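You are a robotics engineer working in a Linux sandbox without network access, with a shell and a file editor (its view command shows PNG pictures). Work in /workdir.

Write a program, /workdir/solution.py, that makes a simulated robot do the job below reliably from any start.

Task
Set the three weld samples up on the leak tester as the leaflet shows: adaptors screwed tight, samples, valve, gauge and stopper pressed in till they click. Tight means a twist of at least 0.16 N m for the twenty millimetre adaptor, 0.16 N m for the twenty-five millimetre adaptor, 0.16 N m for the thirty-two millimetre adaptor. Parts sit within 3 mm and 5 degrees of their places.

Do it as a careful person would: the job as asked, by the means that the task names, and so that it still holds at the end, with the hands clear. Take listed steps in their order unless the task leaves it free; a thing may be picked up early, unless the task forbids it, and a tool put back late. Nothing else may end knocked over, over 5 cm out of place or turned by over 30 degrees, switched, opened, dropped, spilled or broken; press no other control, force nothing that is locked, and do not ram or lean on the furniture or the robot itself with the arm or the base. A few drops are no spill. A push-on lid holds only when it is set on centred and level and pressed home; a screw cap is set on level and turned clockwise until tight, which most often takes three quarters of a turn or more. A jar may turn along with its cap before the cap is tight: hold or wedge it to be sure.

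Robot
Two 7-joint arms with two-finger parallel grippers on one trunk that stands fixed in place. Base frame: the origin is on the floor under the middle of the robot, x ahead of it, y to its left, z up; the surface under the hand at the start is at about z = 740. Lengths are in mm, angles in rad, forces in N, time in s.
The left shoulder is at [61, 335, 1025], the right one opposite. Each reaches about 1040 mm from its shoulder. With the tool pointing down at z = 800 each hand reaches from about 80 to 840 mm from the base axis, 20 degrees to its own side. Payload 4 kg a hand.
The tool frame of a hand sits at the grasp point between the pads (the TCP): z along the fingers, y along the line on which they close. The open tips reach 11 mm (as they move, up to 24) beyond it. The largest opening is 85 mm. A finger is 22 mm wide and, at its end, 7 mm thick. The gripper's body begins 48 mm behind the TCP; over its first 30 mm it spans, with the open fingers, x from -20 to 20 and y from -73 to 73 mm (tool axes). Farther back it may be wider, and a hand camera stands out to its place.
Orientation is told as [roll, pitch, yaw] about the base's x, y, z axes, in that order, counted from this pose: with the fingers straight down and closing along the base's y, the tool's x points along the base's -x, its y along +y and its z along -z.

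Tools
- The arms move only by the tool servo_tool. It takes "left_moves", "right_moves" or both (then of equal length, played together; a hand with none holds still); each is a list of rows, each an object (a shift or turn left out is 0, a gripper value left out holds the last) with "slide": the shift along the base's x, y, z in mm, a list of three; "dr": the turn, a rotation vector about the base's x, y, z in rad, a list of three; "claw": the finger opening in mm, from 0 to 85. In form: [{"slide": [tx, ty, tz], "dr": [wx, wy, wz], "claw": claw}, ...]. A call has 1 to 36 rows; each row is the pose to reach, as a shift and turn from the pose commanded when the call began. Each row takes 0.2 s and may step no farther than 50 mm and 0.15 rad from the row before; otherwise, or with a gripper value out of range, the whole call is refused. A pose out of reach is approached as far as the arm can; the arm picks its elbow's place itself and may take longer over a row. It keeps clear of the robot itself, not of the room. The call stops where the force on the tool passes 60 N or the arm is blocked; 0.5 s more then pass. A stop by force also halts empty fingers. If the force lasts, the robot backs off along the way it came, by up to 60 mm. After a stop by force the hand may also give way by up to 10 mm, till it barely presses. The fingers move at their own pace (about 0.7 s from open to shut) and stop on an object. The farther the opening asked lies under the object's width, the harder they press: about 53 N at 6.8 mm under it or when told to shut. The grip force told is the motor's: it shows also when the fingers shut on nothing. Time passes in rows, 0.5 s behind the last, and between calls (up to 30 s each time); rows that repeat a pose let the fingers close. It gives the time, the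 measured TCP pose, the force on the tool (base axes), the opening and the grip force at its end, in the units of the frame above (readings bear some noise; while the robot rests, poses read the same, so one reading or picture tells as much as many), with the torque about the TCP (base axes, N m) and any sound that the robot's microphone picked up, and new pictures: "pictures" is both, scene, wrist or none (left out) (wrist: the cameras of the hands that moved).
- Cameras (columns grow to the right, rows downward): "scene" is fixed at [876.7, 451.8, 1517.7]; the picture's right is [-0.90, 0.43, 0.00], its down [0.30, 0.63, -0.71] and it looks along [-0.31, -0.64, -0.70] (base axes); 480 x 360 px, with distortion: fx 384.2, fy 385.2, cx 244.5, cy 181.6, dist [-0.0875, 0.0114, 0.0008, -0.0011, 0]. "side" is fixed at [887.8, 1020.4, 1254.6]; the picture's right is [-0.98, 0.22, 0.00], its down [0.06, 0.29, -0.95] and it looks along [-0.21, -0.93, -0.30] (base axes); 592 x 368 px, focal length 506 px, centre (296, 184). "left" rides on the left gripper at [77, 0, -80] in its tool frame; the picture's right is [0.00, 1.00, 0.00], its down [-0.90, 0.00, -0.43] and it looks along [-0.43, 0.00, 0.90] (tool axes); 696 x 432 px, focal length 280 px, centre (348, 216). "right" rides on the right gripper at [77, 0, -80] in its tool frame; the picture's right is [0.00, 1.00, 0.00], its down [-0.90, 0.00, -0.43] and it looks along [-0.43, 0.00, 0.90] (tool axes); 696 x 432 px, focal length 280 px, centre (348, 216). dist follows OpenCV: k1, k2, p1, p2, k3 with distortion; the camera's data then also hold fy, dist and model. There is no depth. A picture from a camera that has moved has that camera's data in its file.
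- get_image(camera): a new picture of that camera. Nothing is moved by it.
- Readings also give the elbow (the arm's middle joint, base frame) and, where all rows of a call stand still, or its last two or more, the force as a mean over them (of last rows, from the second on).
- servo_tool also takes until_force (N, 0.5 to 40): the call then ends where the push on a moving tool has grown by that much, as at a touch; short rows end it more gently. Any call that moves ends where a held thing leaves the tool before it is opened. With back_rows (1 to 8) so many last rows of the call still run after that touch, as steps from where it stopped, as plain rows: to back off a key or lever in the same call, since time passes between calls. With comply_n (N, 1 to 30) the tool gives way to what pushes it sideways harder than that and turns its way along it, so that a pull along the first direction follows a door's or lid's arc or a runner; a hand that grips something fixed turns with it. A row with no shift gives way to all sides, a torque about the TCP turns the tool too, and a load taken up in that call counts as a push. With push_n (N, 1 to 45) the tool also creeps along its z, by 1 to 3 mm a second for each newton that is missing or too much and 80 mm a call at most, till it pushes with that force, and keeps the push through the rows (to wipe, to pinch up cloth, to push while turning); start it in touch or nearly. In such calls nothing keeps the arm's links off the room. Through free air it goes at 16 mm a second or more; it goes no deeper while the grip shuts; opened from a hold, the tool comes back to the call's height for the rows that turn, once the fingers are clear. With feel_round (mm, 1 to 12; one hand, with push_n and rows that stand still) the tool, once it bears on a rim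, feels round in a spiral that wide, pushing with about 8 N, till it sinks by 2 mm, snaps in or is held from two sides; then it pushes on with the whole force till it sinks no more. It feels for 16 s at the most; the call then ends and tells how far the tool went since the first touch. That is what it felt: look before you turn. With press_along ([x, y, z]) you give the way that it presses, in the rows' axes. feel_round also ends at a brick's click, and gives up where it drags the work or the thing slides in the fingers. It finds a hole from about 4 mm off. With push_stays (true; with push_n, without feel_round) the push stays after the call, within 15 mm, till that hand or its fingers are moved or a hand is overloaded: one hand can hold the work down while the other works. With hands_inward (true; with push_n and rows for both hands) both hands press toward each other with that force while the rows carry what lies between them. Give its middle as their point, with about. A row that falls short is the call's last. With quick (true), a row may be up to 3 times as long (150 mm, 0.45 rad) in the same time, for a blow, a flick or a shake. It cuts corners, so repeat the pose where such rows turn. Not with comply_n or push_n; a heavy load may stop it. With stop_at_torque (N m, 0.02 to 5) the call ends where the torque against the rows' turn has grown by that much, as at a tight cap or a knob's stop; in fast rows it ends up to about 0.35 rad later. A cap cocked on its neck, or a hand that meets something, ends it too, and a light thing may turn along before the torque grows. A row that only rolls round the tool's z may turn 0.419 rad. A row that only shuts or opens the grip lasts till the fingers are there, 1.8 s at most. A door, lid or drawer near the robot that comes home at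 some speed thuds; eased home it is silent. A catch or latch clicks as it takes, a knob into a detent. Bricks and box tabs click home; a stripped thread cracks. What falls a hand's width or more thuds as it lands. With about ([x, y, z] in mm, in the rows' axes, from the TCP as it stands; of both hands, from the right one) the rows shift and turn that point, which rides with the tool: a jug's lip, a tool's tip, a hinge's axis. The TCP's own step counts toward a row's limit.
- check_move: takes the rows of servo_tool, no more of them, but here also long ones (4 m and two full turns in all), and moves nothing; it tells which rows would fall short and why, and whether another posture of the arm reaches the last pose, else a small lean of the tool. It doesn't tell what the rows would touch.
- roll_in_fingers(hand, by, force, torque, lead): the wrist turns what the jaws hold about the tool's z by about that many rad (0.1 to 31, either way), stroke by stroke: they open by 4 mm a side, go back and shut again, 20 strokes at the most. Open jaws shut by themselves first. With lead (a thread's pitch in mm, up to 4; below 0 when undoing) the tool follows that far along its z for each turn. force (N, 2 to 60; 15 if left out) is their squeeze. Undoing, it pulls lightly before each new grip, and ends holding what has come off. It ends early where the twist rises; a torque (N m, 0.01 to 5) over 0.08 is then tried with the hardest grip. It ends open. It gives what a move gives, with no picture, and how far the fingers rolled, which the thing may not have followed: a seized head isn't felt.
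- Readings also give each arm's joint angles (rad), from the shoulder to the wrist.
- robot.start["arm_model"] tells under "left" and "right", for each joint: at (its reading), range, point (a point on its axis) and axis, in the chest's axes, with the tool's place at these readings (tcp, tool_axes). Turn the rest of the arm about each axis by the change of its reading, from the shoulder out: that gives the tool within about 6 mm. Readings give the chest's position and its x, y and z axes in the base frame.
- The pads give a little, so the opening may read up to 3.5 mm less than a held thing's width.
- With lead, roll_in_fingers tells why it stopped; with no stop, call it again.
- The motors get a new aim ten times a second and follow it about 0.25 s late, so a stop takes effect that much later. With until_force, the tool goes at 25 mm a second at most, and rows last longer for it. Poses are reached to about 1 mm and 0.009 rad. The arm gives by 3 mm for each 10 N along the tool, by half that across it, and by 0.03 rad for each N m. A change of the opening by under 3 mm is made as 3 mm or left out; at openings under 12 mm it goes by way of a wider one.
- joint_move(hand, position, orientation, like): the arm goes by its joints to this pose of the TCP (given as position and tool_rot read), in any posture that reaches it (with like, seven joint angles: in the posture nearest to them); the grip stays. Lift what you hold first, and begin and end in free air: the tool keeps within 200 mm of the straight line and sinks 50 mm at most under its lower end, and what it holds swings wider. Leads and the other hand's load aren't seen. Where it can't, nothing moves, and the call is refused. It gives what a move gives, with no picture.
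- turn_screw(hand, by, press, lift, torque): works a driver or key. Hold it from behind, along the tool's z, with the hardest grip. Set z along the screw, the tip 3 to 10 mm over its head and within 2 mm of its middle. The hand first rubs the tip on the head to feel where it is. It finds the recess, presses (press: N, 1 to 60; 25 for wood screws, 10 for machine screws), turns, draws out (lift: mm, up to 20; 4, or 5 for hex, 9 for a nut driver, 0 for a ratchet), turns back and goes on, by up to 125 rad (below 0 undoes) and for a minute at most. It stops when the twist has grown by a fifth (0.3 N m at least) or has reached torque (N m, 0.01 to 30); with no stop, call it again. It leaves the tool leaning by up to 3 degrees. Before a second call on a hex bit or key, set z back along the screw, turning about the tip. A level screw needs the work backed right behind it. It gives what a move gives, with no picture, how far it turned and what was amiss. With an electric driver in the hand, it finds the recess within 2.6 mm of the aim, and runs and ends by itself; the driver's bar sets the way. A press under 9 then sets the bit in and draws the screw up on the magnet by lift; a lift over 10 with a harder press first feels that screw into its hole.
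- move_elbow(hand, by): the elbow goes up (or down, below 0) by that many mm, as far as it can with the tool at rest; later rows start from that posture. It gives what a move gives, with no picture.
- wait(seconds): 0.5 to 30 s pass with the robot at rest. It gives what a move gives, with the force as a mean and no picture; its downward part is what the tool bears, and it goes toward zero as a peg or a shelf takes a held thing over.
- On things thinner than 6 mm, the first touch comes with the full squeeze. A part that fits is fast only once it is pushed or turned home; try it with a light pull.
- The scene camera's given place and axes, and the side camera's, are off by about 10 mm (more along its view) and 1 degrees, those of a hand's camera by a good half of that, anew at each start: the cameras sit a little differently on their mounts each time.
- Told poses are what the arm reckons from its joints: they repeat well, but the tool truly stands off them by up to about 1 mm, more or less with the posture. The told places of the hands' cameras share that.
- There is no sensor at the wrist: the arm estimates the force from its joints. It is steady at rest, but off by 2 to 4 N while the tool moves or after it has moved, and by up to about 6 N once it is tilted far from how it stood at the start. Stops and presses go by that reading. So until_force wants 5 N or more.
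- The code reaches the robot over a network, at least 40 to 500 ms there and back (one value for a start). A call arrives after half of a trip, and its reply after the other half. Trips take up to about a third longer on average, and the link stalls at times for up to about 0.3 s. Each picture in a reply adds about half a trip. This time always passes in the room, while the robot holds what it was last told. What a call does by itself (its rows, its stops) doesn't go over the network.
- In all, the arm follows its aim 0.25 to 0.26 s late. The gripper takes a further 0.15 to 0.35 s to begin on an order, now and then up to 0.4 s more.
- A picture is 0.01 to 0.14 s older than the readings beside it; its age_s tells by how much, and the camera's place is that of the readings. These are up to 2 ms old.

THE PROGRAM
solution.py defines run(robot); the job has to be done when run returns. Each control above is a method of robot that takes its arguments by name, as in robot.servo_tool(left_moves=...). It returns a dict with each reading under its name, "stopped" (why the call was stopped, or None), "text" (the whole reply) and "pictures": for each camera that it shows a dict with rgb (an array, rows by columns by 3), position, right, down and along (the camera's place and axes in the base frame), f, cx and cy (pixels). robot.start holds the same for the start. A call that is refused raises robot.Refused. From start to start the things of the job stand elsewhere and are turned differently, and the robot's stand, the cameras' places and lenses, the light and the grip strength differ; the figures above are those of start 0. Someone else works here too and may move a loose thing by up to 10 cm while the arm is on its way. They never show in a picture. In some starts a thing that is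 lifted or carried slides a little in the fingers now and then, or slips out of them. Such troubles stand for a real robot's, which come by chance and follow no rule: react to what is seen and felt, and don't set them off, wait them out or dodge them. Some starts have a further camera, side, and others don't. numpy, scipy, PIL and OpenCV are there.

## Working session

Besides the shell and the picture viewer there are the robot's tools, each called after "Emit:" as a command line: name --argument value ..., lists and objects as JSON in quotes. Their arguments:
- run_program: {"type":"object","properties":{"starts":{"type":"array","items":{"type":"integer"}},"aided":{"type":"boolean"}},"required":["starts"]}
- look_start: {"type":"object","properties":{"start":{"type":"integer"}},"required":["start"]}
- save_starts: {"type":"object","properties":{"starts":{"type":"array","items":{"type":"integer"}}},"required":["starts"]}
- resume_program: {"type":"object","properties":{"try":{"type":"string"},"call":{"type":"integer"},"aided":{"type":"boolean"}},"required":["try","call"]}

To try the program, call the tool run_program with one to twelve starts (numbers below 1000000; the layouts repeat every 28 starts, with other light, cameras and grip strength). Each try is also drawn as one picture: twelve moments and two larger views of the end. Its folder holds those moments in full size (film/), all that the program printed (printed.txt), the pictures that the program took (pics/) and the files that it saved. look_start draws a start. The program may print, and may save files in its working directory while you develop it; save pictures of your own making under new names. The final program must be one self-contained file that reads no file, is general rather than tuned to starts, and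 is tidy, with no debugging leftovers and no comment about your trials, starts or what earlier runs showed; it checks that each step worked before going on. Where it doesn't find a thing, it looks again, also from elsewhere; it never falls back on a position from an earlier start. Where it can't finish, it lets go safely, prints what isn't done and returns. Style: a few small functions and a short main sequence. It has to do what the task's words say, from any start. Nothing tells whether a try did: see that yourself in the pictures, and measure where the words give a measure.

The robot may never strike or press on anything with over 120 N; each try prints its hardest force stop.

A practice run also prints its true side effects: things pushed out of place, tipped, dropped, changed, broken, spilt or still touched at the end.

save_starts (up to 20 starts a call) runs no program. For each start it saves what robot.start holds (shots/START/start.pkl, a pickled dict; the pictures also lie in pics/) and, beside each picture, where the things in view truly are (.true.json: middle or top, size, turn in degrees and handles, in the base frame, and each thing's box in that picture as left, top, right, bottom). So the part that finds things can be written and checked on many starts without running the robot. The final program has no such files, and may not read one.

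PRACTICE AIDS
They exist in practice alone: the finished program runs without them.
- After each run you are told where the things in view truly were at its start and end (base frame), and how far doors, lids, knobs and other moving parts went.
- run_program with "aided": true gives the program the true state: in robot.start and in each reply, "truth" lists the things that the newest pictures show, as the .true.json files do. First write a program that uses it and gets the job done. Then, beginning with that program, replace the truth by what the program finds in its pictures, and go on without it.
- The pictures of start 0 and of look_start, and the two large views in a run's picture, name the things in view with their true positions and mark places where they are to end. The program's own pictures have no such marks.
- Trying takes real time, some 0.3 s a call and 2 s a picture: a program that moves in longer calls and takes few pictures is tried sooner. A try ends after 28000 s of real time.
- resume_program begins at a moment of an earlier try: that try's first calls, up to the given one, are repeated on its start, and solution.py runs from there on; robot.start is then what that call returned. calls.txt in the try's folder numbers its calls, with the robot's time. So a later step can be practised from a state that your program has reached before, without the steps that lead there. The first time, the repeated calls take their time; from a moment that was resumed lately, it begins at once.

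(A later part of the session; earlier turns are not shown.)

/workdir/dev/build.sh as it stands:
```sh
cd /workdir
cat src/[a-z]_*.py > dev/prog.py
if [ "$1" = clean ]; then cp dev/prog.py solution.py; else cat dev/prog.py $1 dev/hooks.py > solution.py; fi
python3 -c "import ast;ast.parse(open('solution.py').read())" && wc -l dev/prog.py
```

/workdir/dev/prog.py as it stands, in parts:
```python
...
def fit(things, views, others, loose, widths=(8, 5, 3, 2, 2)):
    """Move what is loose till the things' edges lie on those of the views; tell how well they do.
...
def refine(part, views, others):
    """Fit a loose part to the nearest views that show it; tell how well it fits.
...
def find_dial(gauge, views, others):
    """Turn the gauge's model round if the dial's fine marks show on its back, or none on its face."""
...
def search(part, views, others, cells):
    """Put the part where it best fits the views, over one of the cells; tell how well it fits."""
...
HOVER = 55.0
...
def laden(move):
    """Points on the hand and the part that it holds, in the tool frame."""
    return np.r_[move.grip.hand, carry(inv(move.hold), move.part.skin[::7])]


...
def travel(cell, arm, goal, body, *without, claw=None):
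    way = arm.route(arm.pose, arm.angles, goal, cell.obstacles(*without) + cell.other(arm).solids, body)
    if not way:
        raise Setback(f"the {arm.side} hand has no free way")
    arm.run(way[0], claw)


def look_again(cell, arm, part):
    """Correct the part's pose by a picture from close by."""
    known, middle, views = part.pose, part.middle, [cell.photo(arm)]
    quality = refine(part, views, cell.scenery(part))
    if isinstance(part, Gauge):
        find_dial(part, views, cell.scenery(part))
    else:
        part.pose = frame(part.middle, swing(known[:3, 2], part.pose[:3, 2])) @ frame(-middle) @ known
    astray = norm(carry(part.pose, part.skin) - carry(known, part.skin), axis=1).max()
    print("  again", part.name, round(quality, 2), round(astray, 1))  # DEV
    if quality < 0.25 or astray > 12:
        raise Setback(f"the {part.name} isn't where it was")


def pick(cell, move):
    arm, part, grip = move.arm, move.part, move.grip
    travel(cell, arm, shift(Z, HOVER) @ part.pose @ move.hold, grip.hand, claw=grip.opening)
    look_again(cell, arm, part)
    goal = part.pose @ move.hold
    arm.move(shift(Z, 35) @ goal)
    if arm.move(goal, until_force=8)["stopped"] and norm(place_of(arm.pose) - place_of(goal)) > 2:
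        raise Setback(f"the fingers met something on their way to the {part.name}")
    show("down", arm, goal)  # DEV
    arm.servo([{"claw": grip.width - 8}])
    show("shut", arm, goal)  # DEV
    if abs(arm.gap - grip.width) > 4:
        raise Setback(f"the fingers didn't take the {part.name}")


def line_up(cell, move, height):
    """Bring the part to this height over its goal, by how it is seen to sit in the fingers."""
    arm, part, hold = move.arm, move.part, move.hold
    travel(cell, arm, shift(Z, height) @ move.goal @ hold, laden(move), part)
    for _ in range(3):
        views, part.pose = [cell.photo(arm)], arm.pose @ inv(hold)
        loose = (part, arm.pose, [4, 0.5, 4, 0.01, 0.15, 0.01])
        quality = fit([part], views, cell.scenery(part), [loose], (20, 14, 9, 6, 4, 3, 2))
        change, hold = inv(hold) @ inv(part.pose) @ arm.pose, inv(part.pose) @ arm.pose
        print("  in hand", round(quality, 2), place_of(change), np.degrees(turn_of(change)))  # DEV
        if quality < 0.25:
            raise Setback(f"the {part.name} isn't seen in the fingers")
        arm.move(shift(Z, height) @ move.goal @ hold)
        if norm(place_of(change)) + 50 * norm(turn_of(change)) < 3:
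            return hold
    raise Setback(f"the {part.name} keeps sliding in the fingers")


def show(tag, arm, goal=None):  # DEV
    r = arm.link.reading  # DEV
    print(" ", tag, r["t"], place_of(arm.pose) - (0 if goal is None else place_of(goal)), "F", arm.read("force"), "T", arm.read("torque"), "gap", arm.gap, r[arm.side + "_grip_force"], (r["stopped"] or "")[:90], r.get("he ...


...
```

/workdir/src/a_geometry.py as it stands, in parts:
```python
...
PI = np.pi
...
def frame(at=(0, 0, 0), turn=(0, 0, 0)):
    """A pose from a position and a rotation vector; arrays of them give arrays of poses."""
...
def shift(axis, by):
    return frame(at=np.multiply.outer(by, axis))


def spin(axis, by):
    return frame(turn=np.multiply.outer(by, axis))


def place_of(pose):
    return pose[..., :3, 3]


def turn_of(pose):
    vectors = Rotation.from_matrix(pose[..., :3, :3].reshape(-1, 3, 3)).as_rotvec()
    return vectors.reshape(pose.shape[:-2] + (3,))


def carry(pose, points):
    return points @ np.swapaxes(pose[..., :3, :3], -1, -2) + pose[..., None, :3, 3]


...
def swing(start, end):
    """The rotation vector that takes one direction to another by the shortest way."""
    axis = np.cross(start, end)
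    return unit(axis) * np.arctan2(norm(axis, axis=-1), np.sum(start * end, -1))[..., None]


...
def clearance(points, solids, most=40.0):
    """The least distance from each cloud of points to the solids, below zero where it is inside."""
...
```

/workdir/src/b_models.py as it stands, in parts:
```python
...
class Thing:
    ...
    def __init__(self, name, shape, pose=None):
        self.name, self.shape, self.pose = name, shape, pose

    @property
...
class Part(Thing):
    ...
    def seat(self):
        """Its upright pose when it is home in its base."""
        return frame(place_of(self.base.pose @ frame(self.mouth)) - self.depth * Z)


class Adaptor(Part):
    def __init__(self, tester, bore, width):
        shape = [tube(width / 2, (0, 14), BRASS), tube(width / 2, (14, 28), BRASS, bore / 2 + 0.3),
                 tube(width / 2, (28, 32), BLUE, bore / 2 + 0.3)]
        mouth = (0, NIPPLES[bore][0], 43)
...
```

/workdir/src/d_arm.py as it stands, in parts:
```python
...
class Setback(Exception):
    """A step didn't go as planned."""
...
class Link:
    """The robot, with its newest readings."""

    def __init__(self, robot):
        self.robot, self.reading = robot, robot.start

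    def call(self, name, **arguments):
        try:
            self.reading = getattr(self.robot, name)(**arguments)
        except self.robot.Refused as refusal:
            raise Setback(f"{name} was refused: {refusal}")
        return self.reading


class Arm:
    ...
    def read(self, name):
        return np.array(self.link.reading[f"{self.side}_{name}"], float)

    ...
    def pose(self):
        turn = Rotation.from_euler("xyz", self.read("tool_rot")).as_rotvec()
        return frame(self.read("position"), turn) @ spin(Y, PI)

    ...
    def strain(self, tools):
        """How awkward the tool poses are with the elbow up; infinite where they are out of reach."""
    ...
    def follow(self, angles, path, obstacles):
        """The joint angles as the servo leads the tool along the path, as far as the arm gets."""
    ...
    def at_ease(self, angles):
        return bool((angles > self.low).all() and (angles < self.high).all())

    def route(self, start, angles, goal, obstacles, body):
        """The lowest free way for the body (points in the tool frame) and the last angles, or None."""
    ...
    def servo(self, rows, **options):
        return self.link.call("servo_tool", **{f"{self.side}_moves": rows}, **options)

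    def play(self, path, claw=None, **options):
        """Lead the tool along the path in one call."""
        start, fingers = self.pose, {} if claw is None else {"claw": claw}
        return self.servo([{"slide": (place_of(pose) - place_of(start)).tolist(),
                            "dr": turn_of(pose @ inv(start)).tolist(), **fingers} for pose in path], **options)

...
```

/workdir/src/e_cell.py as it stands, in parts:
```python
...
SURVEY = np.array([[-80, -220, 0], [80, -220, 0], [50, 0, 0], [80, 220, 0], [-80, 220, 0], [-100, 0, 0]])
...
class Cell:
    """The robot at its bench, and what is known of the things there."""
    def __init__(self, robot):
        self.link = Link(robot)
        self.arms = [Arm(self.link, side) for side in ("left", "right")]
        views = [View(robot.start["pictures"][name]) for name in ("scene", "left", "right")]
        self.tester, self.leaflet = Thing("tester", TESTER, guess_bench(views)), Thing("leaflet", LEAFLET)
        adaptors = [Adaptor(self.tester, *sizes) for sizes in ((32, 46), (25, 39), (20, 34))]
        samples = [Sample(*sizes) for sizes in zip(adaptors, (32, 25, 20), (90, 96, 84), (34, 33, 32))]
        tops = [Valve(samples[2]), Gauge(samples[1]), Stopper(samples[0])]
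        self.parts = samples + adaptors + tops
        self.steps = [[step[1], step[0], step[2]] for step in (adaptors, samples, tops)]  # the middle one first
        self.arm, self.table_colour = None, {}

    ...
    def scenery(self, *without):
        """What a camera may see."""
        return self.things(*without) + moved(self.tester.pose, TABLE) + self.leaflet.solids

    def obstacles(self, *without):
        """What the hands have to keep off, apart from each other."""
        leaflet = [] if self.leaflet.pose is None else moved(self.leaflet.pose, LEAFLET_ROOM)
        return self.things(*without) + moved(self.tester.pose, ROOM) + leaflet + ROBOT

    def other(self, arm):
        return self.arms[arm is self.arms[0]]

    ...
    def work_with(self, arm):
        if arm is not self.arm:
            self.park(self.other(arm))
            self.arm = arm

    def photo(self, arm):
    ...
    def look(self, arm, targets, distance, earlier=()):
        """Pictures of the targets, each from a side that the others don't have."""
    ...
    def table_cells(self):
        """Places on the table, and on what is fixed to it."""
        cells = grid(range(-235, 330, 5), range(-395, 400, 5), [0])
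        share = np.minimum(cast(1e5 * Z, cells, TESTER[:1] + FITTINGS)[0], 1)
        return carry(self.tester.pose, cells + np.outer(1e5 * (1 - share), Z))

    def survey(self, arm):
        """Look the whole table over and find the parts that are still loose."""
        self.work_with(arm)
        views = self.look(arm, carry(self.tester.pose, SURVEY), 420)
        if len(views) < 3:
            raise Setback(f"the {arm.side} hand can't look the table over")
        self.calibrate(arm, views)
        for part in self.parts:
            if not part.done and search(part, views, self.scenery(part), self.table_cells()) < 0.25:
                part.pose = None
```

View /workdir/dev/m.png

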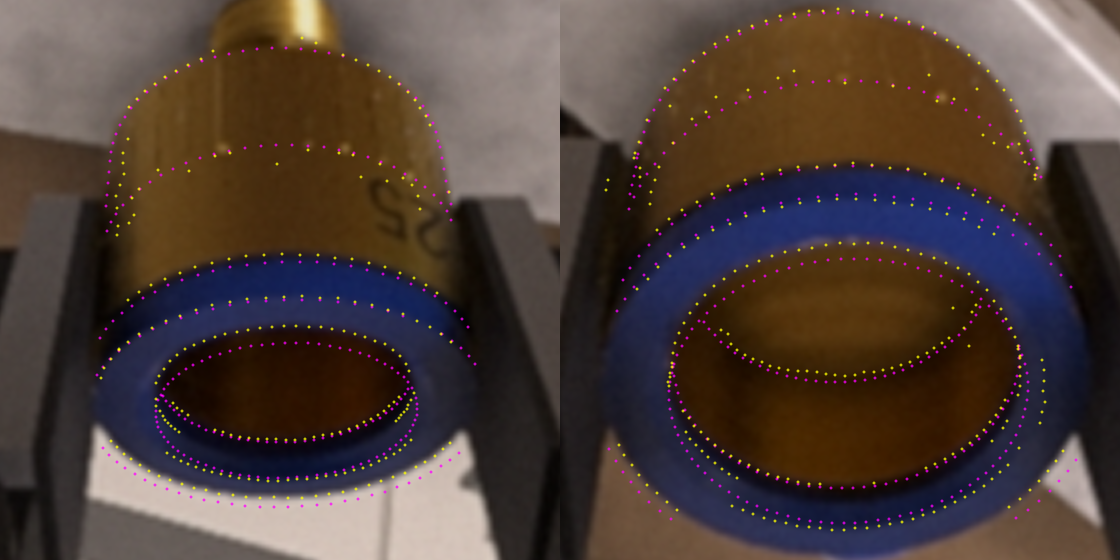

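```bash
cd /workdir && python3 - <<'E'
s=open('src/d_arm.py').read()
s=s.replace('''    """The robot, with its newest readings."""

    def __init__(self, robot):
        self.robot, self.reading = robot, robot.start
''','''    """The robot, with its newest readings and the count of the clicks that it has heard."""

    def __init__(self, robot):
        self.robot, self.reading, self.clicks = robot, robot.start, 0
''')
s=s.replace('''            raise Setback(f"{name} was refused: {refusal}")
''','''            raise Setback(f"{name} was refused: {refusal}")
        self.clicks += any(word in str(self.reading.get("heard")) for word in ("snap", "click"))
''')
open('src/d_arm.py','w').write(s)
s=open('src/b_models.py').read()
s=s.replace('''        return frame(place_of(self.base.pose @ frame(self.mouth)) - self.depth * Z)
''','''        return frame(place_of(self.base.pose @ frame(self.mouth)) - self.depth * Z)

    def in_mouth(self, play):
        """Whether it stands upright in its base's mouth, with at most so much left to go in."""
        x, y, z = carry(inv(self.seat) @ self.pose, np.outer([0, self.length], Z)).T
        return np.hypot(x, y).max() < 4 and -3 < z[1] - self.length < play
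''')
open('src/b_models.py','w').write(s)
s=open('src/e_cell.py').read()
s=s.replace('''        """Look the whole table over and find the parts that are still loose."""
''','''        """Look the whole table over: find the parts, and see whether the fitted ones are still home."""
''')
s=s.replace('''        views = self.look(arm, carry(self.tester.pose, SURVEY), 420)
''','''        self.views = views = self.look(arm, carry(self.tester.pose, SURVEY), 420, self.views)
''')
s=s.replace('''            if not part.done and search(part, views, self.scenery(part), self.table_cells()) < 0.25:
                part.pose = None
''','''            quality = search(part, views, self.scenery(part), self.table_cells())
            if part.done: print("  seen", part.name, round(quality, 2), place_of(inv(part.seat) @ part.pose), np.degrees(np.arccos(min(1, part.pose[2, 2]))).round(1))  # DEV
            if quality < 0.25:
                part.pose = None
        for part in itertools.chain(*self.steps):
            part.done = part.done and part.base.done and part.pose is not None and part.in_mouth(3)
''')
s=s.replace("self.arm, self.table_colour = None, {}","self.arm, self.views, self.table_colour = None, [], {}")
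open('src/e_cell.py','w').write(s)
s=open('src/b_models.py').read()
s=s.replace('''        self.name, self.shape, self.pose = name, shape, pose
''','''        self.name, self.shape, self.pose, self.done = name, shape, pose, True
''')
open('src/b_models.py','w').write(s)
E
cat > src/g_job.py <<'E'
# ---------------------------------------------------------------- handling a part

DOWN = [0.0, 0.0, -1.0]
PITCH, THREAD = 2.0, 6.5  # an adaptor's lead per turn, and how far it travels till it is tight


def travel(cell, arm, goal, body, *without, claw=None):
    way = arm.route(arm.pose, arm.angles, goal, cell.obstacles(*without) + cell.other(arm).solids, body)
    if not way:
        raise Setback(f"the {arm.side} hand has no free way")
    arm.run(way[0], claw)


def apart(part, one, other):
    return norm(carry(one, part.skin) - carry(other, part.skin), axis=1).max()


def look_again(cell, arm, part):
    """Correct the part's pose by a picture from close by."""
    known, middle, views = part.pose, part.middle, [cell.photo(arm)]
    quality = refine(part, views, cell.scenery(part))
    if isinstance(part, Gauge):
        find_dial(part, views, cell.scenery(part))
    else:
        part.pose = frame(part.middle, swing(known[:3, 2], part.pose[:3, 2])) @ frame(-middle) @ known
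    print("  again", round(quality, 2), round(apart(part, known, part.pose), 1))  # DEV
    keep("again", cell, arm, part, known)  # DEV
    if quality < 0.15 or apart(part, known, part.pose) > 12:
        raise Setback(f"the {part.name} isn't where it was")


def holding(move):
    return abs(move.arm.gap - move.grip.width) < 4


def shut(move):
    move.arm.servo([{"claw": move.grip.width - 8}])
    if not holding(move):
        raise Setback(f"the fingers don't hold the {move.part.name}")


def pick(cell, move):
    arm, part, grip = move.arm, move.part, move.grip
    travel(cell, arm, shift(Z, HOVER) @ part.pose @ move.hold, grip.hand, claw=grip.opening)
    look_again(cell, arm, part)
    goal = part.pose @ move.hold
    arm.move(shift(Z, 35) @ goal)
    arm.move(goal, until_force=8)
    show("down", arm, goal)  # DEV
    if norm(place_of(arm.pose) - place_of(goal)) > 3:
        raise Setback(f"the fingers met something on their way to the {part.name}")
    shut(move)


def seen_hold(cell, move):
    """How the part sits in the fingers: as it was taken, unless a picture shows that it has slid."""
    arm, part = move.arm, move.part
    views, others = [cell.photo(arm)], cell.scenery(part)
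    part.pose = taken = arm.pose @ inv(move.hold)
    keep("hand", cell, arm, part, taken)  # DEV
    steady = fit([part], views, others, [(part, arm.pose, [0.3, 0.3, 0.3, 0, 0.005, 0])], (3, 2, 2))
    slid = fit([part], views, others, [(part, arm.pose, [4, 0.3, 4, 0, 0.15, 0])], (20, 14, 9, 6, 4, 3, 2))
    change = inv(arm.pose) @ part.pose @ move.hold  # DEV
    print("  in hand", round(steady, 2), round(slid, 2), place_of(change), np.degrees(turn_of(change))[1].round(1))  # DEV
    if not holding(move) or max(steady, slid) < 0.15:
        raise Setback(f"the {part.name} isn't seen in the fingers")
    return inv(part.pose) @ arm.pose if slid > 1.3 * steady and apart(part, taken, part.pose) > 2 else move.hold


def line_up(cell, move, height):
    """Bring the part to this height over its goal; gives the move with the hold as it is now."""
    for _ in range(3):
        travel(cell, move.arm, shift(Z, height) @ move.goal @ move.hold, laden(move), move.part)
        hold = seen_hold(cell, move)
        if hold is move.hold:
            return move
        move = move._replace(hold=hold)
    raise Setback(f"the {move.part.name} keeps sliding in the fingers")


def lower(move, by=0.0):
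    """Lower the part till it touches, at most this far past its goal; tell how far it has to go."""
    goal = move.goal @ move.hold
    move.arm.move(shift(Z, -by) @ goal, until_force=6)
    show("lower", move.arm, goal)  # DEV
    return move.arm.pose[2, 3] - goal[2, 3]


def let_go(arm, opening):
    arm.servo([{"claw": min(opening, 85)}])
    arm.move(shift(Z, 35) @ arm.pose, until_force=10)
    arm.move(shift(Z, 25) @ arm.pose)


def enter(move):
    """Lower the part into its base's mouth, feeling for it if it comes down on the rim."""
    arm, depth = move.arm, move.part.depth
    if lower(move) > max(depth - 3, THREAD + 1.5):
        arm.servo([{}], push_n=8, press_along=DOWN, feel_round=5)
        show("feel", arm, move.goal @ move.hold)  # DEV
        print(arm.link.reading["text"][-300:])  # DEV
        if (arm.pose - move.goal @ move.hold)[2, 3] > max(depth - 3, THREAD + 1.5):
            raise Setback(f"the {move.part.name} doesn't go in")


def stroke(cell, move, way, height, **options):
    """Turn the hand about the adaptor's axis as far as it can; tell how far it did."""
    arm, axis = move.arm, move.part.seat
    start = turn_of(inv(axis) @ arm.pose @ inv(move.hold))[2]
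    angles = way * 0.14 * np.arange(1, 37)
    heights = np.maximum(height + np.minimum(angles, 0) * PITCH / (2 * PI), 0)
    path = axis @ spin(Z, start + angles) @ shift(Z, heights) @ move.hold
    room = clearance(carry(path, move.grip.hand), cell.obstacles(move.part) + cell.other(arm).solids)
    path = path[:np.cumprod(np.isfinite(arm.strain(path)) & (room > 1.5)).sum()]
    trace = arm.follow(arm.angles, path, cell.obstacles())
    rows = max([row + 1 for row, joints in enumerate(trace) if arm.at_ease(joints)], default=1)
    arm.play(axis @ spin(Z, start + angles[:rows]) @ shift(Z, heights[:rows]) @ move.hold, **options)
    return (way * (turn_of(inv(axis) @ arm.pose @ inv(move.hold))[2] - start) + 0.5) % (2 * PI) - 0.5


def screw(cell, move):
    """Turn the adaptor clockwise, stroke by stroke, till it bears a firm twist; tell whether it does."""
    arm, axis = move.arm, frame(place_of(move.part.seat))
    height, total = np.clip((arm.pose - move.goal @ move.hold)[2, 3], 0, THREAD), 0
    for _ in range(40):
        stroke(cell, move, 1, height)
        shut(move)
        turned = stroke(cell, move, -1, height, stop_at_torque=0.45)
        height, total = max(height - turned * PITCH / (2 * PI), 0), total + turned
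        show(f"turn {turned:.2f} {total:.1f}", arm, move.goal @ move.hold)  # DEV
        if arm.link.reading["stopped"]:
            arm.move(axis @ spin(Z, -0.06) @ inv(axis) @ arm.pose)
        twist = arm.read("torque")[2]
        arm.servo([{"claw": move.grip.opening}])
        print("   twist", twist, arm.read("torque")[2], arm.link.reading.get("heard", ""))  # DEV
        if twist - arm.read("torque")[2] > 0.4 or total > 30:
            break
    return twist - arm.read("torque")[2] > 0.4


def press(move, clicks):
    """Press the part down, harder each time, till it clicks; tell whether it did."""
    arm = move.arm
    for force in (25, 35, 45, 45):
        if arm.link.clicks == clicks:
            arm.servo([{}] * 8, push_n=force, press_along=DOWN)
            show(f"press {force}", arm, move.goal @ move.hold)  # DEV
    return arm.link.clicks > clicks


def take_to_goal(cell, move, height, set_down):
    """Carry the part over its goal and set it down there; failing that, put it back."""
    origin = move.part.pose
    try:
        move = line_up(cell, move, height)
        set_down(move)
        return move
    except Setback:
        if holding(move):
            travel(cell, move.arm, shift(Z, 20) @ origin @ move.hold, laden(move), move.part)
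            lower(move._replace(goal=origin), 10)
        move.part.pose = origin
        raise


def fit_part(cell, move):
    """Put the part in its place and make it fast; a gauge that has yet to be turned stays loose."""
    arm, part, clicks = move.arm, move.part, cell.link.clicks
    final = not isinstance(part, Gauge) or move.goal[:3, 0] @ cell.tester.pose[:3, 0] < -0.99
    pick(cell, move)
    if not part.in_mouth(part.depth - 1) or isinstance(part, Gauge):
        move = take_to_goal(cell, move, part.depth + 14, enter)
    part.pose = move.goal
    part.done = final and (screw(cell, move) if isinstance(part, Adaptor) else press(move, clicks))
    let_go(arm, move.grip.opening)
    look_again(cell, arm, part)
    print("  placed", place_of(inv(part.seat) @ part.pose), np.degrees(np.arccos(min(1, part.pose[2, 2]))).round(1))  # DEV
    if not part.in_mouth(part.depth - 1) or part.done != final:
        raise Setback(f"the {part.name} isn't home")
    part.pose = move.goal


def clear_part(cell, move):
    """Put the part down where it will be handier to take."""
    pick(cell, move)
    take_to_goal(cell, move, 20, lambda move: lower(move, 3))
    let_go(move.arm, move.grip.opening)
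    move.part.pose = move.goal


# ---------------------------------------------------------------- the job

def attempt(cell, part, planner, action):
    """Do with the part what the planner finds, with the arm that it needs; tell whether there was a way."""
    move = planner(cell, part)
    if move and move.arm is not cell.arm:
        cell.work_with(move.arm)
        if not move.arm.calibrated:
            cell.survey(move.arm)
    elif move:
        print(f"{cell.link.reading['t']:.0f}", action.__name__, part.name, move.arm.side, part.grips.index(move.grip), round(move.cost, 1), np.degrees(np.arccos(-np.array([part.pose @ move.hold, move.goal @ move.hold])[:, 2, 2].clip(-1, 1))).round())  # DEV
        action(cell, move)
    return move is not None


def advance(cell, step):
    for part in step:
        if part.done:
            continue
        if part.pose is None:
            raise Setback(f"the {part.name} isn't found")
        if attempt(cell, part, plan_fitting, fit_part) or attempt(cell, part, plan_clearing, clear_part):
            return
    raise Setback("no part can be taken")


def show(tag, arm, goal=None):  # DEV
    r = arm.link.reading  # DEV
    print(" ", tag, r["t"], place_of(arm.pose) - (0 if goal is None else place_of(goal)), "F", arm.read("force"), "T", arm.read("torque")[2], "gap", arm.gap, r[arm.side + "_grip_force"], (r["stopped"] or "")[:70], r.get("heard", ""))  # DEV


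def keep(tag, cell, arm, part, pose):  # DEV
    import pickle  # DEV
    pickle.dump((tag, cell.link.reading["t"], arm.side, cell.parts.index(part), pose, cell.tester.pose, cell.leaflet.pose, [p.pose for p in cell.parts], arm.mount.pose), open("kept.pkl", "ab"))  # DEV


def run(robot):
    cell = Cell(robot)
    arm = min(cell.arms, key=lambda arm: norm(arm.shoulder - place_of(cell.tester.pose)))
    for _ in range(3):
        try:
            cell.survey(cell.arm or arm)
            if all(part.done for part in cell.parts):
                break
            for step in cell.steps:
                for _ in range(10):
                    if not all(part.done for part in step):
                        advance(cell, step)
        except Setback as setback:
            print(f"{cell.link.reading['t']:.0f} SETBACK", setback)
            let_go(cell.arm, cell.arm.gap + 8)
    print("not done:", [part.name for part in cell.parts if not part.done])
E
sh dev/build.sh
```

```text
1202 dev/prog.py
```

Emit:
run_program --starts '[8,12,18,25]' --aided true

```text
start 8: the program ran to its end; ended at 741 s after 250 calls; force stops 0; side effects: none; picture: runs/016_start8/film.png
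truly, at the start (base frame, mm): twenty millimetre adaptor middle [402.0, 65.0, 756.0], turned 138.0 degrees; twenty millimetre weld sample middle [517.0, 59.0, 754.0], turned 130.0 degrees; bleed valve middle [330.0, -23.0, 755.0], turned -37.0 degrees; twenty-five millimetre adaptor middle [565.0, 125.0, 756.0], turned -42.0 degrees; twenty-five millimetre weld sample middle [677.0, 198.0, 756.0], turned 84.0 degrees; pressure gauge middle [347.0, -131.0, 755.0], turned -93.0 degrees; thirty-two millimetre adaptor middle [537.0, 203.0, 756.0], turned 12.0 degrees; thirty-two millimetre weld sample middle [788.0, 105.0, 760.0], turned 96.0 degrees; blanking stopper middle [506.0, -257.0, 760.0], turned 120.0 degrees; leaflet middle [790.0, -118.0, 873.0], turned -135.0 degrees
truly, at the end (base frame, mm): twenty millimetre adaptor middle [697.0, 102.0, 790.0], turned -5.0 degrees; twenty millimetre weld sample middle [697.0, 102.0, 830.0], turned 106.0 degrees; bleed valve middle [330.0, -23.0, 755.0], turned -37.0 degrees; twenty-five millimetre adaptor middle [633.0, 39.0, 790.0], turned 92.0 degrees; twenty-five millimetre weld sample middle [633.0, 39.0, 836.0], turned -123.0 degrees; pressure gauge middle [633.0, 39.0, 914.0], turned -1.0 degrees; thirty-two millimetre adaptor middle [569.0, -25.0, 790.0], turned 174.0 degrees; thirty-two millimetre weld sample middle [569.0, -25.0, 833.0], turned -17.0 degrees; blanking stopper middle [506.0, -257.0, 760.0], turned 120.0 degrees; leaflet middle [790.0, -118.0, 873.0], turned -135.0 degrees
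 513.3 [0.87 0.37 0.73] F [-1.6 -3.3  1.7] T 0.05 gap 33.2 49.2  
   twist 0.05 0.0 
  turn 5.04 15.1 534.3 [1.67 1.27 1.53] F [-4.5 -6.7  2.1] T 0.0 gap 33.6 49.8  
   twist 0.0 -0.03 
  turn 5.04 20.1 554.7 [ 1.47  0.87 -3.47] F [-3.6 -8.  -4.9] T -0.01 gap 33.6 49.5  
   twist -0.01 -0.03 
  turn 5.02 25.2 576.5 [1.57 0.97 1.23] F [0.1 2.4 0.3] T -0.2 gap 33.6 48.6 stopped in row 36 (left hand): the torque grew by the amount asked; th 
   twist 0.52 0.0 
  again 0.33 3.7
  placed [ 1.49  1.21 -2.6 ] 1.8
584 fit_part 25 mm sample left 0 1.0 [11. 75.]
  again 0.56 1.0
  down 592.1 [-0.92  0.36 -0.16] F [-0.5  1.4  1.3] T 0.04 gap 42.8 0.0  
  in hand 0.21 0.38 [-3.07 -0.28  2.81] -1.0
  in hand 0.37 0.39 [-0.37 -0.18  0.46] 0.1
  lower 610.0 [ 0.33  0.07 -0.6 ] F [ 1.2 -1.3  0.1] T 0.49 gap 33.6 49.3  
  press 25 612.5 [ 0.23 -0.43 -1.9 ] F [-3.4 -1.6 24.5] T 0.5 gap 33.6 49.3  
  press 35 614.9 [ 1.13 -0.23 -2.  ] F [-5.7 -0.9 34.8] T 0.56 gap 33.6 49.4  
  press 45 617.3 [ 0.73 -0.23 -3.7 ] F [-8.   0.3 44.4] T 0.57 gap 33.6 49.0  snap
  again 0.53 2.3
  placed [ 0.38 -0.39 -1.81] 0.6
624 fit_part 32 mm sample left 0 1.4 [25. 60.]
  again 0.57 1.8
  down 633.1 [ 0.33 -0.37 -0.08] F [-1.4  0.2  0. ] T 0.2 gap 49.6 0.1  
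  in hand 0.44 0.47 [ 1.14  0.46 -0.04] -2.2
  lower 646.6 [0.86 0.03 1.49] F [-1.3 -0.9  3.7] T 0.23 gap 40.7 47.2  
  press 25 649.1 [ 0.46 -0.47  0.99] F [-6.4  1.3 24.5] T 0.19 gap 40.7 48.0  
  press 35 651.5 [ 0.26 -0.57  0.89] F [-9.3  3.4 34.7] T 0.24 gap 40.7 48.1  
  press 45 654.0 [ 0.46 -0.57 -0.81] F [-12.3   5.7  45.2] T 0.21 gap 40.7 48.4  snap
  again 0.5 1.3
  placed [ 0.23  0.73 -0.07] 0.5
661 fit_part 20 mm sample left 0 2.3 [ 5. 90.]
  again 0.62 1.0
  down 677.0 [ 0.32 -0.05 -0.5 ] F [-0.5 -0.4 -0.5] T 0.04 gap 37.7 0.1  
  in hand 0.49 0.51 [-0.88 -0.2   0.22] -0.0
  lower 687.5 [ 0.12 -0.56  0.78] F [-3.2  3.9  0.2] T 1.09 gap 29.3 50.0  
  press 25 689.9 [ 0.52 -0.56 -0.22] F [-8.   6.5 25.5] T 1.06 gap 29.3 49.6  
  press 35 692.3 [ 0.42 -1.66 -1.32] F [-11.    7.2  35. ] T 1.06 gap 29.3 49.9  snap
  again 0.55 1.6
  placed [-0.14  0.2  -1.51] 0.2
699 fit_part gauge left 0 3.9 [ 6. 90.]
  again 0.42 2.8
  down 716.9 [-0.03  0.05  0.14] F [-1.2  1.7  1.8] T -0.06 gap 58.0 0.1  
  in hand 0.13 0.16 [-0.64 -0.21 -0.05] -5.2
  lower 729.1 [-0.61 -0.1   2.17] F [-3.6  4.5 -0.8] T 1.27 gap 50.0 50.0  
  again 0 0.0
736 SETBACK the gauge isn't where it was
not done: ['valve', 'gauge', 'stopper']
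real 707 cpu 47 14:19:49

start 12: the program ran to its end; ended at 462 s after 175 calls; force stops 0; side effects: none; picture: runs/016_start12/film.png
truly, at the start (base frame, mm): twenty millimetre adaptor middle [595.0, 9.0, 756.0], turned 162.0 degrees; twenty millimetre weld sample middle [674.0, 158.0, 754.0], turned 156.0 degrees; bleed valve middle [466.0, -319.0, 755.0], turned -6.0 degrees; twenty-five millimetre adaptor middle [648.0, -184.0, 756.0], turned 160.0 degrees; twenty-five millimetre weld sample middle [632.0, 84.0, 756.0], turned 41.0 degrees; pressure gauge middle [545.0, -331.0, 755.0], turned -57.0 degrees; thirty-two millimetre adaptor middle [497.0, -103.0, 756.0], turned -48.0 degrees; thirty-two millimetre weld sample middle [806.0, 224.0, 759.0], turned -59.0 degrees; blanking stopper middle [359.0, -188.0, 760.0], turned 13.0 degrees; leaflet middle [825.0, -224.0, 873.0], turned -135.0 degrees
truly, at the end (base frame, mm): twenty millimetre adaptor middle [732.0, -4.0, 791.0], turned 170.0 degrees; twenty millimetre weld sample middle [674.0, 158.0, 754.0], turned 156.0 degrees; bleed valve middle [466.0, -319.0, 755.0], turned -6.0 degrees; twenty-five millimetre adaptor middle [668.0, -67.0, 790.0], turned 174.0 degrees; twenty-five millimetre weld sample middle [632.0, 84.0, 756.0], turned 41.0 degrees; pressure gauge middle [545.0, -331.0, 755.0], turned -57.0 degrees; thirty-two millimetre adaptor middle [605.0, -131.0, 790.0], turned -10.0 degrees; thirty-two millimetre weld sample middle [806.0, 224.0, 759.0], turned -59.0 degrees; blanking stopper middle [359.0, -188.0, 760.0], turned 13.0 degrees; leaflet middle [825.0, -224.0, 873.0], turned -135.0 degrees
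t 0 0.5 [16. 16.]
  again 0.44 9.6
  down 257.0 [-0.24  0.32 -0.86] F [-0.2 -0.2 -0.7] T 0.09 gap 42.4 0.1  
  in hand 0.07 0.29 [ 0.58  0.18 -5.88] 6.0
  in hand 0.23 0.23 [ 0.22 -0.3  -0.18] 0.0
  lower 269.5 [-0.88  0.55  4.22] F [-2.2 -1.6 -2.9] T 0.11 gap 33.6 47.2 stopped in row 1 (right hand): the force on the tool changed by as muc 
  turn 1.82 1.8 276.6 [0.22 2.15 4.22] F [-3.8  1.6  0. ] T 0.03 gap 33.6 48.0  
   twist 0.03 -0.01 
  turn 1.81 3.6 286.6 [-1.28  2.65  1.92] F [-4.2  0.1 -0.6] T -0.06 gap 33.1 46.8  
   twist -0.06 -0.06 
  turn 1.82 5.5 296.3 [-0.88  2.55  2.62] F [-7.6 -2.   1.5] T -0.05 gap 34.0 47.6  
   twist -0.05 -0.06 
  turn 1.82 7.3 306.8 [-1.68  3.15  2.52] F [-11.7  -2.7   2. ] T -0.02 gap 33.1 46.6  
   twist -0.02 -0.02 
  turn 1.81 9.1 316.7 [0.22 2.15 1.72] F [-12.9  -1.1   3.6] T -0.02 gap 34.0 46.8  
   twist -0.02 -0.06 
  turn 1.82 10.9 326.3 [0.12 2.25 0.92] F [-14.3  -1.1   5.5] T 0.02 gap 33.6 46.4  
   twist 0.02 0.03 
  turn 1.83 12.7 336.1 [-0.28  2.55 -1.08] F [-15.9  -1.9   1.7] T -0.1 gap 33.6 47.3  
   twist -0.1 -0.06 
  turn 1.82 14.5 346.3 [-0.38  2.55  1.12] F [-16.   -1.5   5.2] T -0.04 gap 33.1 46.9  
   twist -0.04 -0.08 
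  turn 1.83 16.4 356.2 [-0.08  2.35 -1.98] F [-13.6   1.1   0.7] T 0.03 gap 33.1 46.3  
   twist 0.03 0.11 
  turn 1.82 18.2 365.9 [0.12 2.25 1.92] F [-15.7  -0.8   5.6] T 0.05 gap 33.6 46.5  
   twist 0.05 -0.02 
  turn 1.82 20.0 376.1 [ 0.12  2.45 -1.28] F [-15.1  -1.2   2.6] T -0.12 gap 33.1 46.4  
   twist -0.12 -0.1 
  turn 1.82 21.8 385.9 [-0.48  2.45  1.72] F [-17.3  -0.3   6.2] T 0.06 gap 33.6 46.7  
   twist 0.06 0.09 
  turn 1.82 23.7 396.0 [-0.78  2.65 -2.38] F [-18.1  -1.8   2.9] T -0.04 gap 33.1 46.5  
   twist -0.04 -0.03 
  turn 1.82 25.5 405.6 [0.32 2.45 3.22] F [-18.9  -1.2   9.5] T -0.1 gap 33.1 47.4  
   twist -0.1 -0.05 
  turn 1.82 27.3 415.9 [-0.28  2.55 -3.38] F [-16.9   0.8   1.3] T 0.02 gap 33.6 46.5  
   twist 0.02 0.02 
  turn 1.82 29.1 426.1 [0.62 2.25 2.12] F [-17.2   0.1   6. ] T 0.02 gap 34.0 46.2  
   twist 0.02 0.0 
  turn 1.82 30.9 436.3 [-0.58  2.65 -2.08] F [-19.1  -2.2   3.1] T -0.03 gap 33.6 45.7  
   twist -0.03 -0.04 
  again 0.19 2.1
  placed [-1.17  0.86 -0.82] 0.8
442 SETBACK the 20 mm adaptor isn't home
447 SETBACK the right hand can't look the table over
454 SETBACK the right hand can't look the table over
not done: ['32 mm sample', '25 mm sample', '20 mm sample', '20 mm adaptor', 'valve', 'gauge', 'stopper']
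real 490 cpu 23 14:16:11

start 18: the program ran to its end; ended at 93 s after 31 calls; force stops 0; side effects: none; picture: runs/016_start18/film.png
truly, at the start (base frame, mm): twenty millimetre adaptor middle [594.0, 50.0, 756.0], turned 95.0 degrees; twenty millimetre weld sample middle [804.0, 29.0, 754.0], turned -149.0 degrees; bleed valve middle [481.0, -230.0, 755.0], turned -65.0 degrees; twenty-five millimetre adaptor middle [767.0, -9.0, 756.0], turned 66.0 degrees; twenty-five millimetre weld sample middle [687.0, 139.0, 756.0], turned 105.0 degrees; pressure gauge middle [483.0, 4.0, 755.0], turned 20.0 degrees; thirty-two millimetre adaptor middle [602.0, 191.0, 756.0], turned -66.0 degrees; thirty-two millimetre weld sample middle [720.0, 299.0, 759.0], turned 33.0 degrees; blanking stopper middle [617.0, -117.0, 760.0], turned 104.0 degrees; leaflet middle [825.0, -153.0, 873.0], turned -135.0 degrees
truly, at the end (base frame, mm): twenty millimetre adaptor middle [594.0, 50.0, 756.0], turned 95.0 degrees; twenty millimetre weld sample middle [804.0, 29.0, 754.0], turned -149.0 degrees; bleed valve middle [481.0, -230.0, 755.0], turned -65.0 degrees; twenty-five millimetre adaptor middle [767.0, -10.0, 756.0], turned 66.0 degrees; twenty-five millimetre weld sample middle [687.0, 139.0, 756.0], turned 105.0 degrees; pressure gauge middle [483.0, 4.0, 755.0], turned 20.0 degrees; thirty-two millimetre adaptor middle [602.0, 191.0, 756.0], turned -66.0 degrees; thirty-two millimetre weld sample middle [720.0, 299.0, 759.0], turned 33.0 degrees; blanking stopper middle [617.0, -117.0, 760.0], turned 104.0 degrees; leaflet middle [825.0, -153.0, 873.0], turned -135.0 degrees
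calibrated left 6 0.52
46 fit_part 25 mm adaptor left 0 1.0 [16. 16.]
  again 0.38 9.5
  down 67.8 [-0.53  0.04 -1.42] F [-0.2  1.4  0.1] T 0.1 gap 47.2 0.0  
70 SETBACK the left hand has no free way
74 SETBACK the left hand can't look the table over
84 SETBACK the left hand can't look the table over
not done: ['32 mm sample', '25 mm sample', '20 mm sample', '32 mm adaptor', '25 mm adaptor', '20 mm adaptor', 'valve', 'gauge', 'stopper']
real 85 cpu 23 14:09:26

start 25: the program ran to its end; ended at 875 s after 354 calls; force stops 0; side effects: none; picture: runs/016_start25/film.png
truly, at the start (base frame, mm): twenty millimetre adaptor middle [537.0, -215.0, 756.0], turned 86.0 degrees; twenty millimetre weld sample middle [622.0, 245.0, 753.0], turned 135.0 degrees; bleed valve middle [398.0, -123.0, 755.0], turned 58.0 degrees; twenty-five millimetre adaptor middle [536.0, 158.0, 756.0], turned 123.0 degrees; twenty-five millimetre weld sample middle [712.0, 330.0, 756.0], turned 101.0 degrees; pressure gauge middle [486.0, 100.0, 755.0], turned -130.0 degrees; thirty-two millimetre adaptor middle [795.0, 100.0, 756.0], turned -167.0 degrees; thirty-two millimetre weld sample middle [784.0, 215.0, 759.0], turned 22.0 degrees; blanking stopper middle [677.0, -17.0, 760.0], turned 156.0 degrees; leaflet middle [852.0, -59.0, 873.0], turned -133.0 degrees
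truly, at the end (base frame, mm): twenty millimetre adaptor middle [732.0, 138.0, 790.0], turned 167.0 degrees; twenty millimetre weld sample middle [732.0, 138.0, 830.0], turned 94.0 degrees; bleed valve middle [398.0, -123.0, 755.0], turned 58.0 degrees; twenty-five millimetre adaptor middle [668.0, 74.0, 790.0], turned 84.0 degrees; twenty-five millimetre weld sample middle [668.0, 74.0, 836.0], turned 89.0 degrees; pressure gauge middle [668.0, 74.0, 914.0], turned 14.0 degrees; thirty-two millimetre adaptor middle [605.0, 10.0, 790.0], turned -77.0 degrees; thirty-two millimetre weld sample middle [605.0, 10.0, 833.0], turned 178.0 degrees; blanking stopper middle [677.0, -17.0, 760.0], turned 156.0 degrees
  6.1 35.3] T 0.27 gap 34.0 46.4  snap
  again 0.56 2.1
  placed [ 0.34  1.76 -0.62] 1.9
662 clear_part 32 mm sample left 0 2.2 [20. 20.]
  again 0.5 1.4
  down 672.2 [ 0.2  -0.3  -0.37] F [-2.6  1.5 -2.2] T 0.06 gap 49.5 0.0  
  in hand 0.3 0.44 [ 1.73 -0.19  0.67] -0.3
  in hand 0.5 0.5 [-0.04  0.2  -0.32] 0.1
  lower 685.5 [ 0.42 -0.01 -1.18] F [-1.6 -0.3 -0.8] T 0.11 gap 40.8 45.8 stopped in row 1 (left hand): the force on the tool changed by as much 
691 fit_part 32 mm sample left 0 0.8 [25. 60.]
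  again 0.59 3.1
  down 699.1 [ 0.25 -0.02  0.13] F [-1.5  0.7  0.4] T -0.02 gap 49.5 0.0  
  in hand 0.29 0.46 [ 1.08 -0.52  0.55] -0.0
  lower 713.1 [ 0.01  0.13 16.74] F [-2.2 -0.7 -1.2] T 0.04 gap 40.8 46.3 stopped in row 1 (left hand): the force on the tool changed by as much 
  feel 731.4 [3.51 0.63 2.44] F [-4.6  3.1  8.8] T -0.14 gap 40.8 46.0  
.424, 1.799, 0.016, 1.368, -2.344]
right_elbow: [47.9, -336.0, 1445.1]
left joints allow a turn about the tool's z of: [2.269, -5.411]
the left tool went since the first touch: [3.4, 0.7, -0.6]
chest position: [-0.1, 0.2, 1024.6]
chest axes: [[1.0, 0.0, 0.0002], [0.0, 1.0, 0.0], [-0.0002, 0.0, 1.0]]
  press 25 733.8 [1.61 0.73 1.14] F [-12.1   5.2  24.8] T 0.07 gap 40.8 46.0  snap
  again 0.52 2.0
  placed [0.09 0.52 0.09] 1.3
740 fit_part 20 mm sample left 0 1.1 [10. 75.]
  again 0.65 2.8
  down 753.6 [-0.44  0.28 -0.45] F [-0.6  1.  -0.5] T 0.06 gap 37.5 0.0  
  in hand 0.35 0.49 [-0.89 -0.35 -0.54] 0.6
  lower 765.4 [ 0.72 -0.07  0.89] F [-2.7  1.5  1.2] T 0.24 gap 28.8 45.8  
  press 25 767.8 [ 1.02  0.03 -0.71] F [-5.5  4.9 25.3] T 0.05 gap 28.8 46.0  snap
  again 0.52 2.6
  placed [ 0.32 -0.52 -2.  ] 1.0
774 fit_part gauge left 0 4.1 [ 6. 90.]
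  again 0.4 5.2
  down 783.7 [-0.27  0.5   0.17] F [-0.5  1.4  0.2] T -0.16 gap 58.5 0.0  
  in hand 0.11 0.21 [ 1.66  0.07 -2.  ] 1.0
  in hand 0.2 0.21 [0.11 0.07 0.27] -0.0
  lower 800.5 [ 0.45  0.9  -0.06] F [-3.7  3.4 -1.7] T 0.37 gap 50.0 56.8  
  again 0.13 7.8
806 SETBACK the gauge isn't where it was
calibrated left 6 0.67
  seen 32 mm sample 0.66 [-0.27  0.87  0.72] 0.5
  seen 25 mm sample 0.07 [ -3.97 -16.77  82.62] 177.6
  seen 20 mm sample 0.22 [ 1.9  -5.44 65.9 ] 175.4
  seen 32 mm adaptor 0.45 [ 0.64 -0.04 -0.27] 0.4
  seen 25 mm adaptor 0.28 [ 0.43 -0.22 -0.3 ] 0.4
  seen 20 mm adaptor 0.27 [ 0.74 -0.03 -0.5 ] 0.6
861 SETBACK the 25 mm sample isn't found
not done: ['25 mm sample', '20 mm sample', 'valve', 'gauge', 'stopper']
real 825 cpu 48 14:21:46
```

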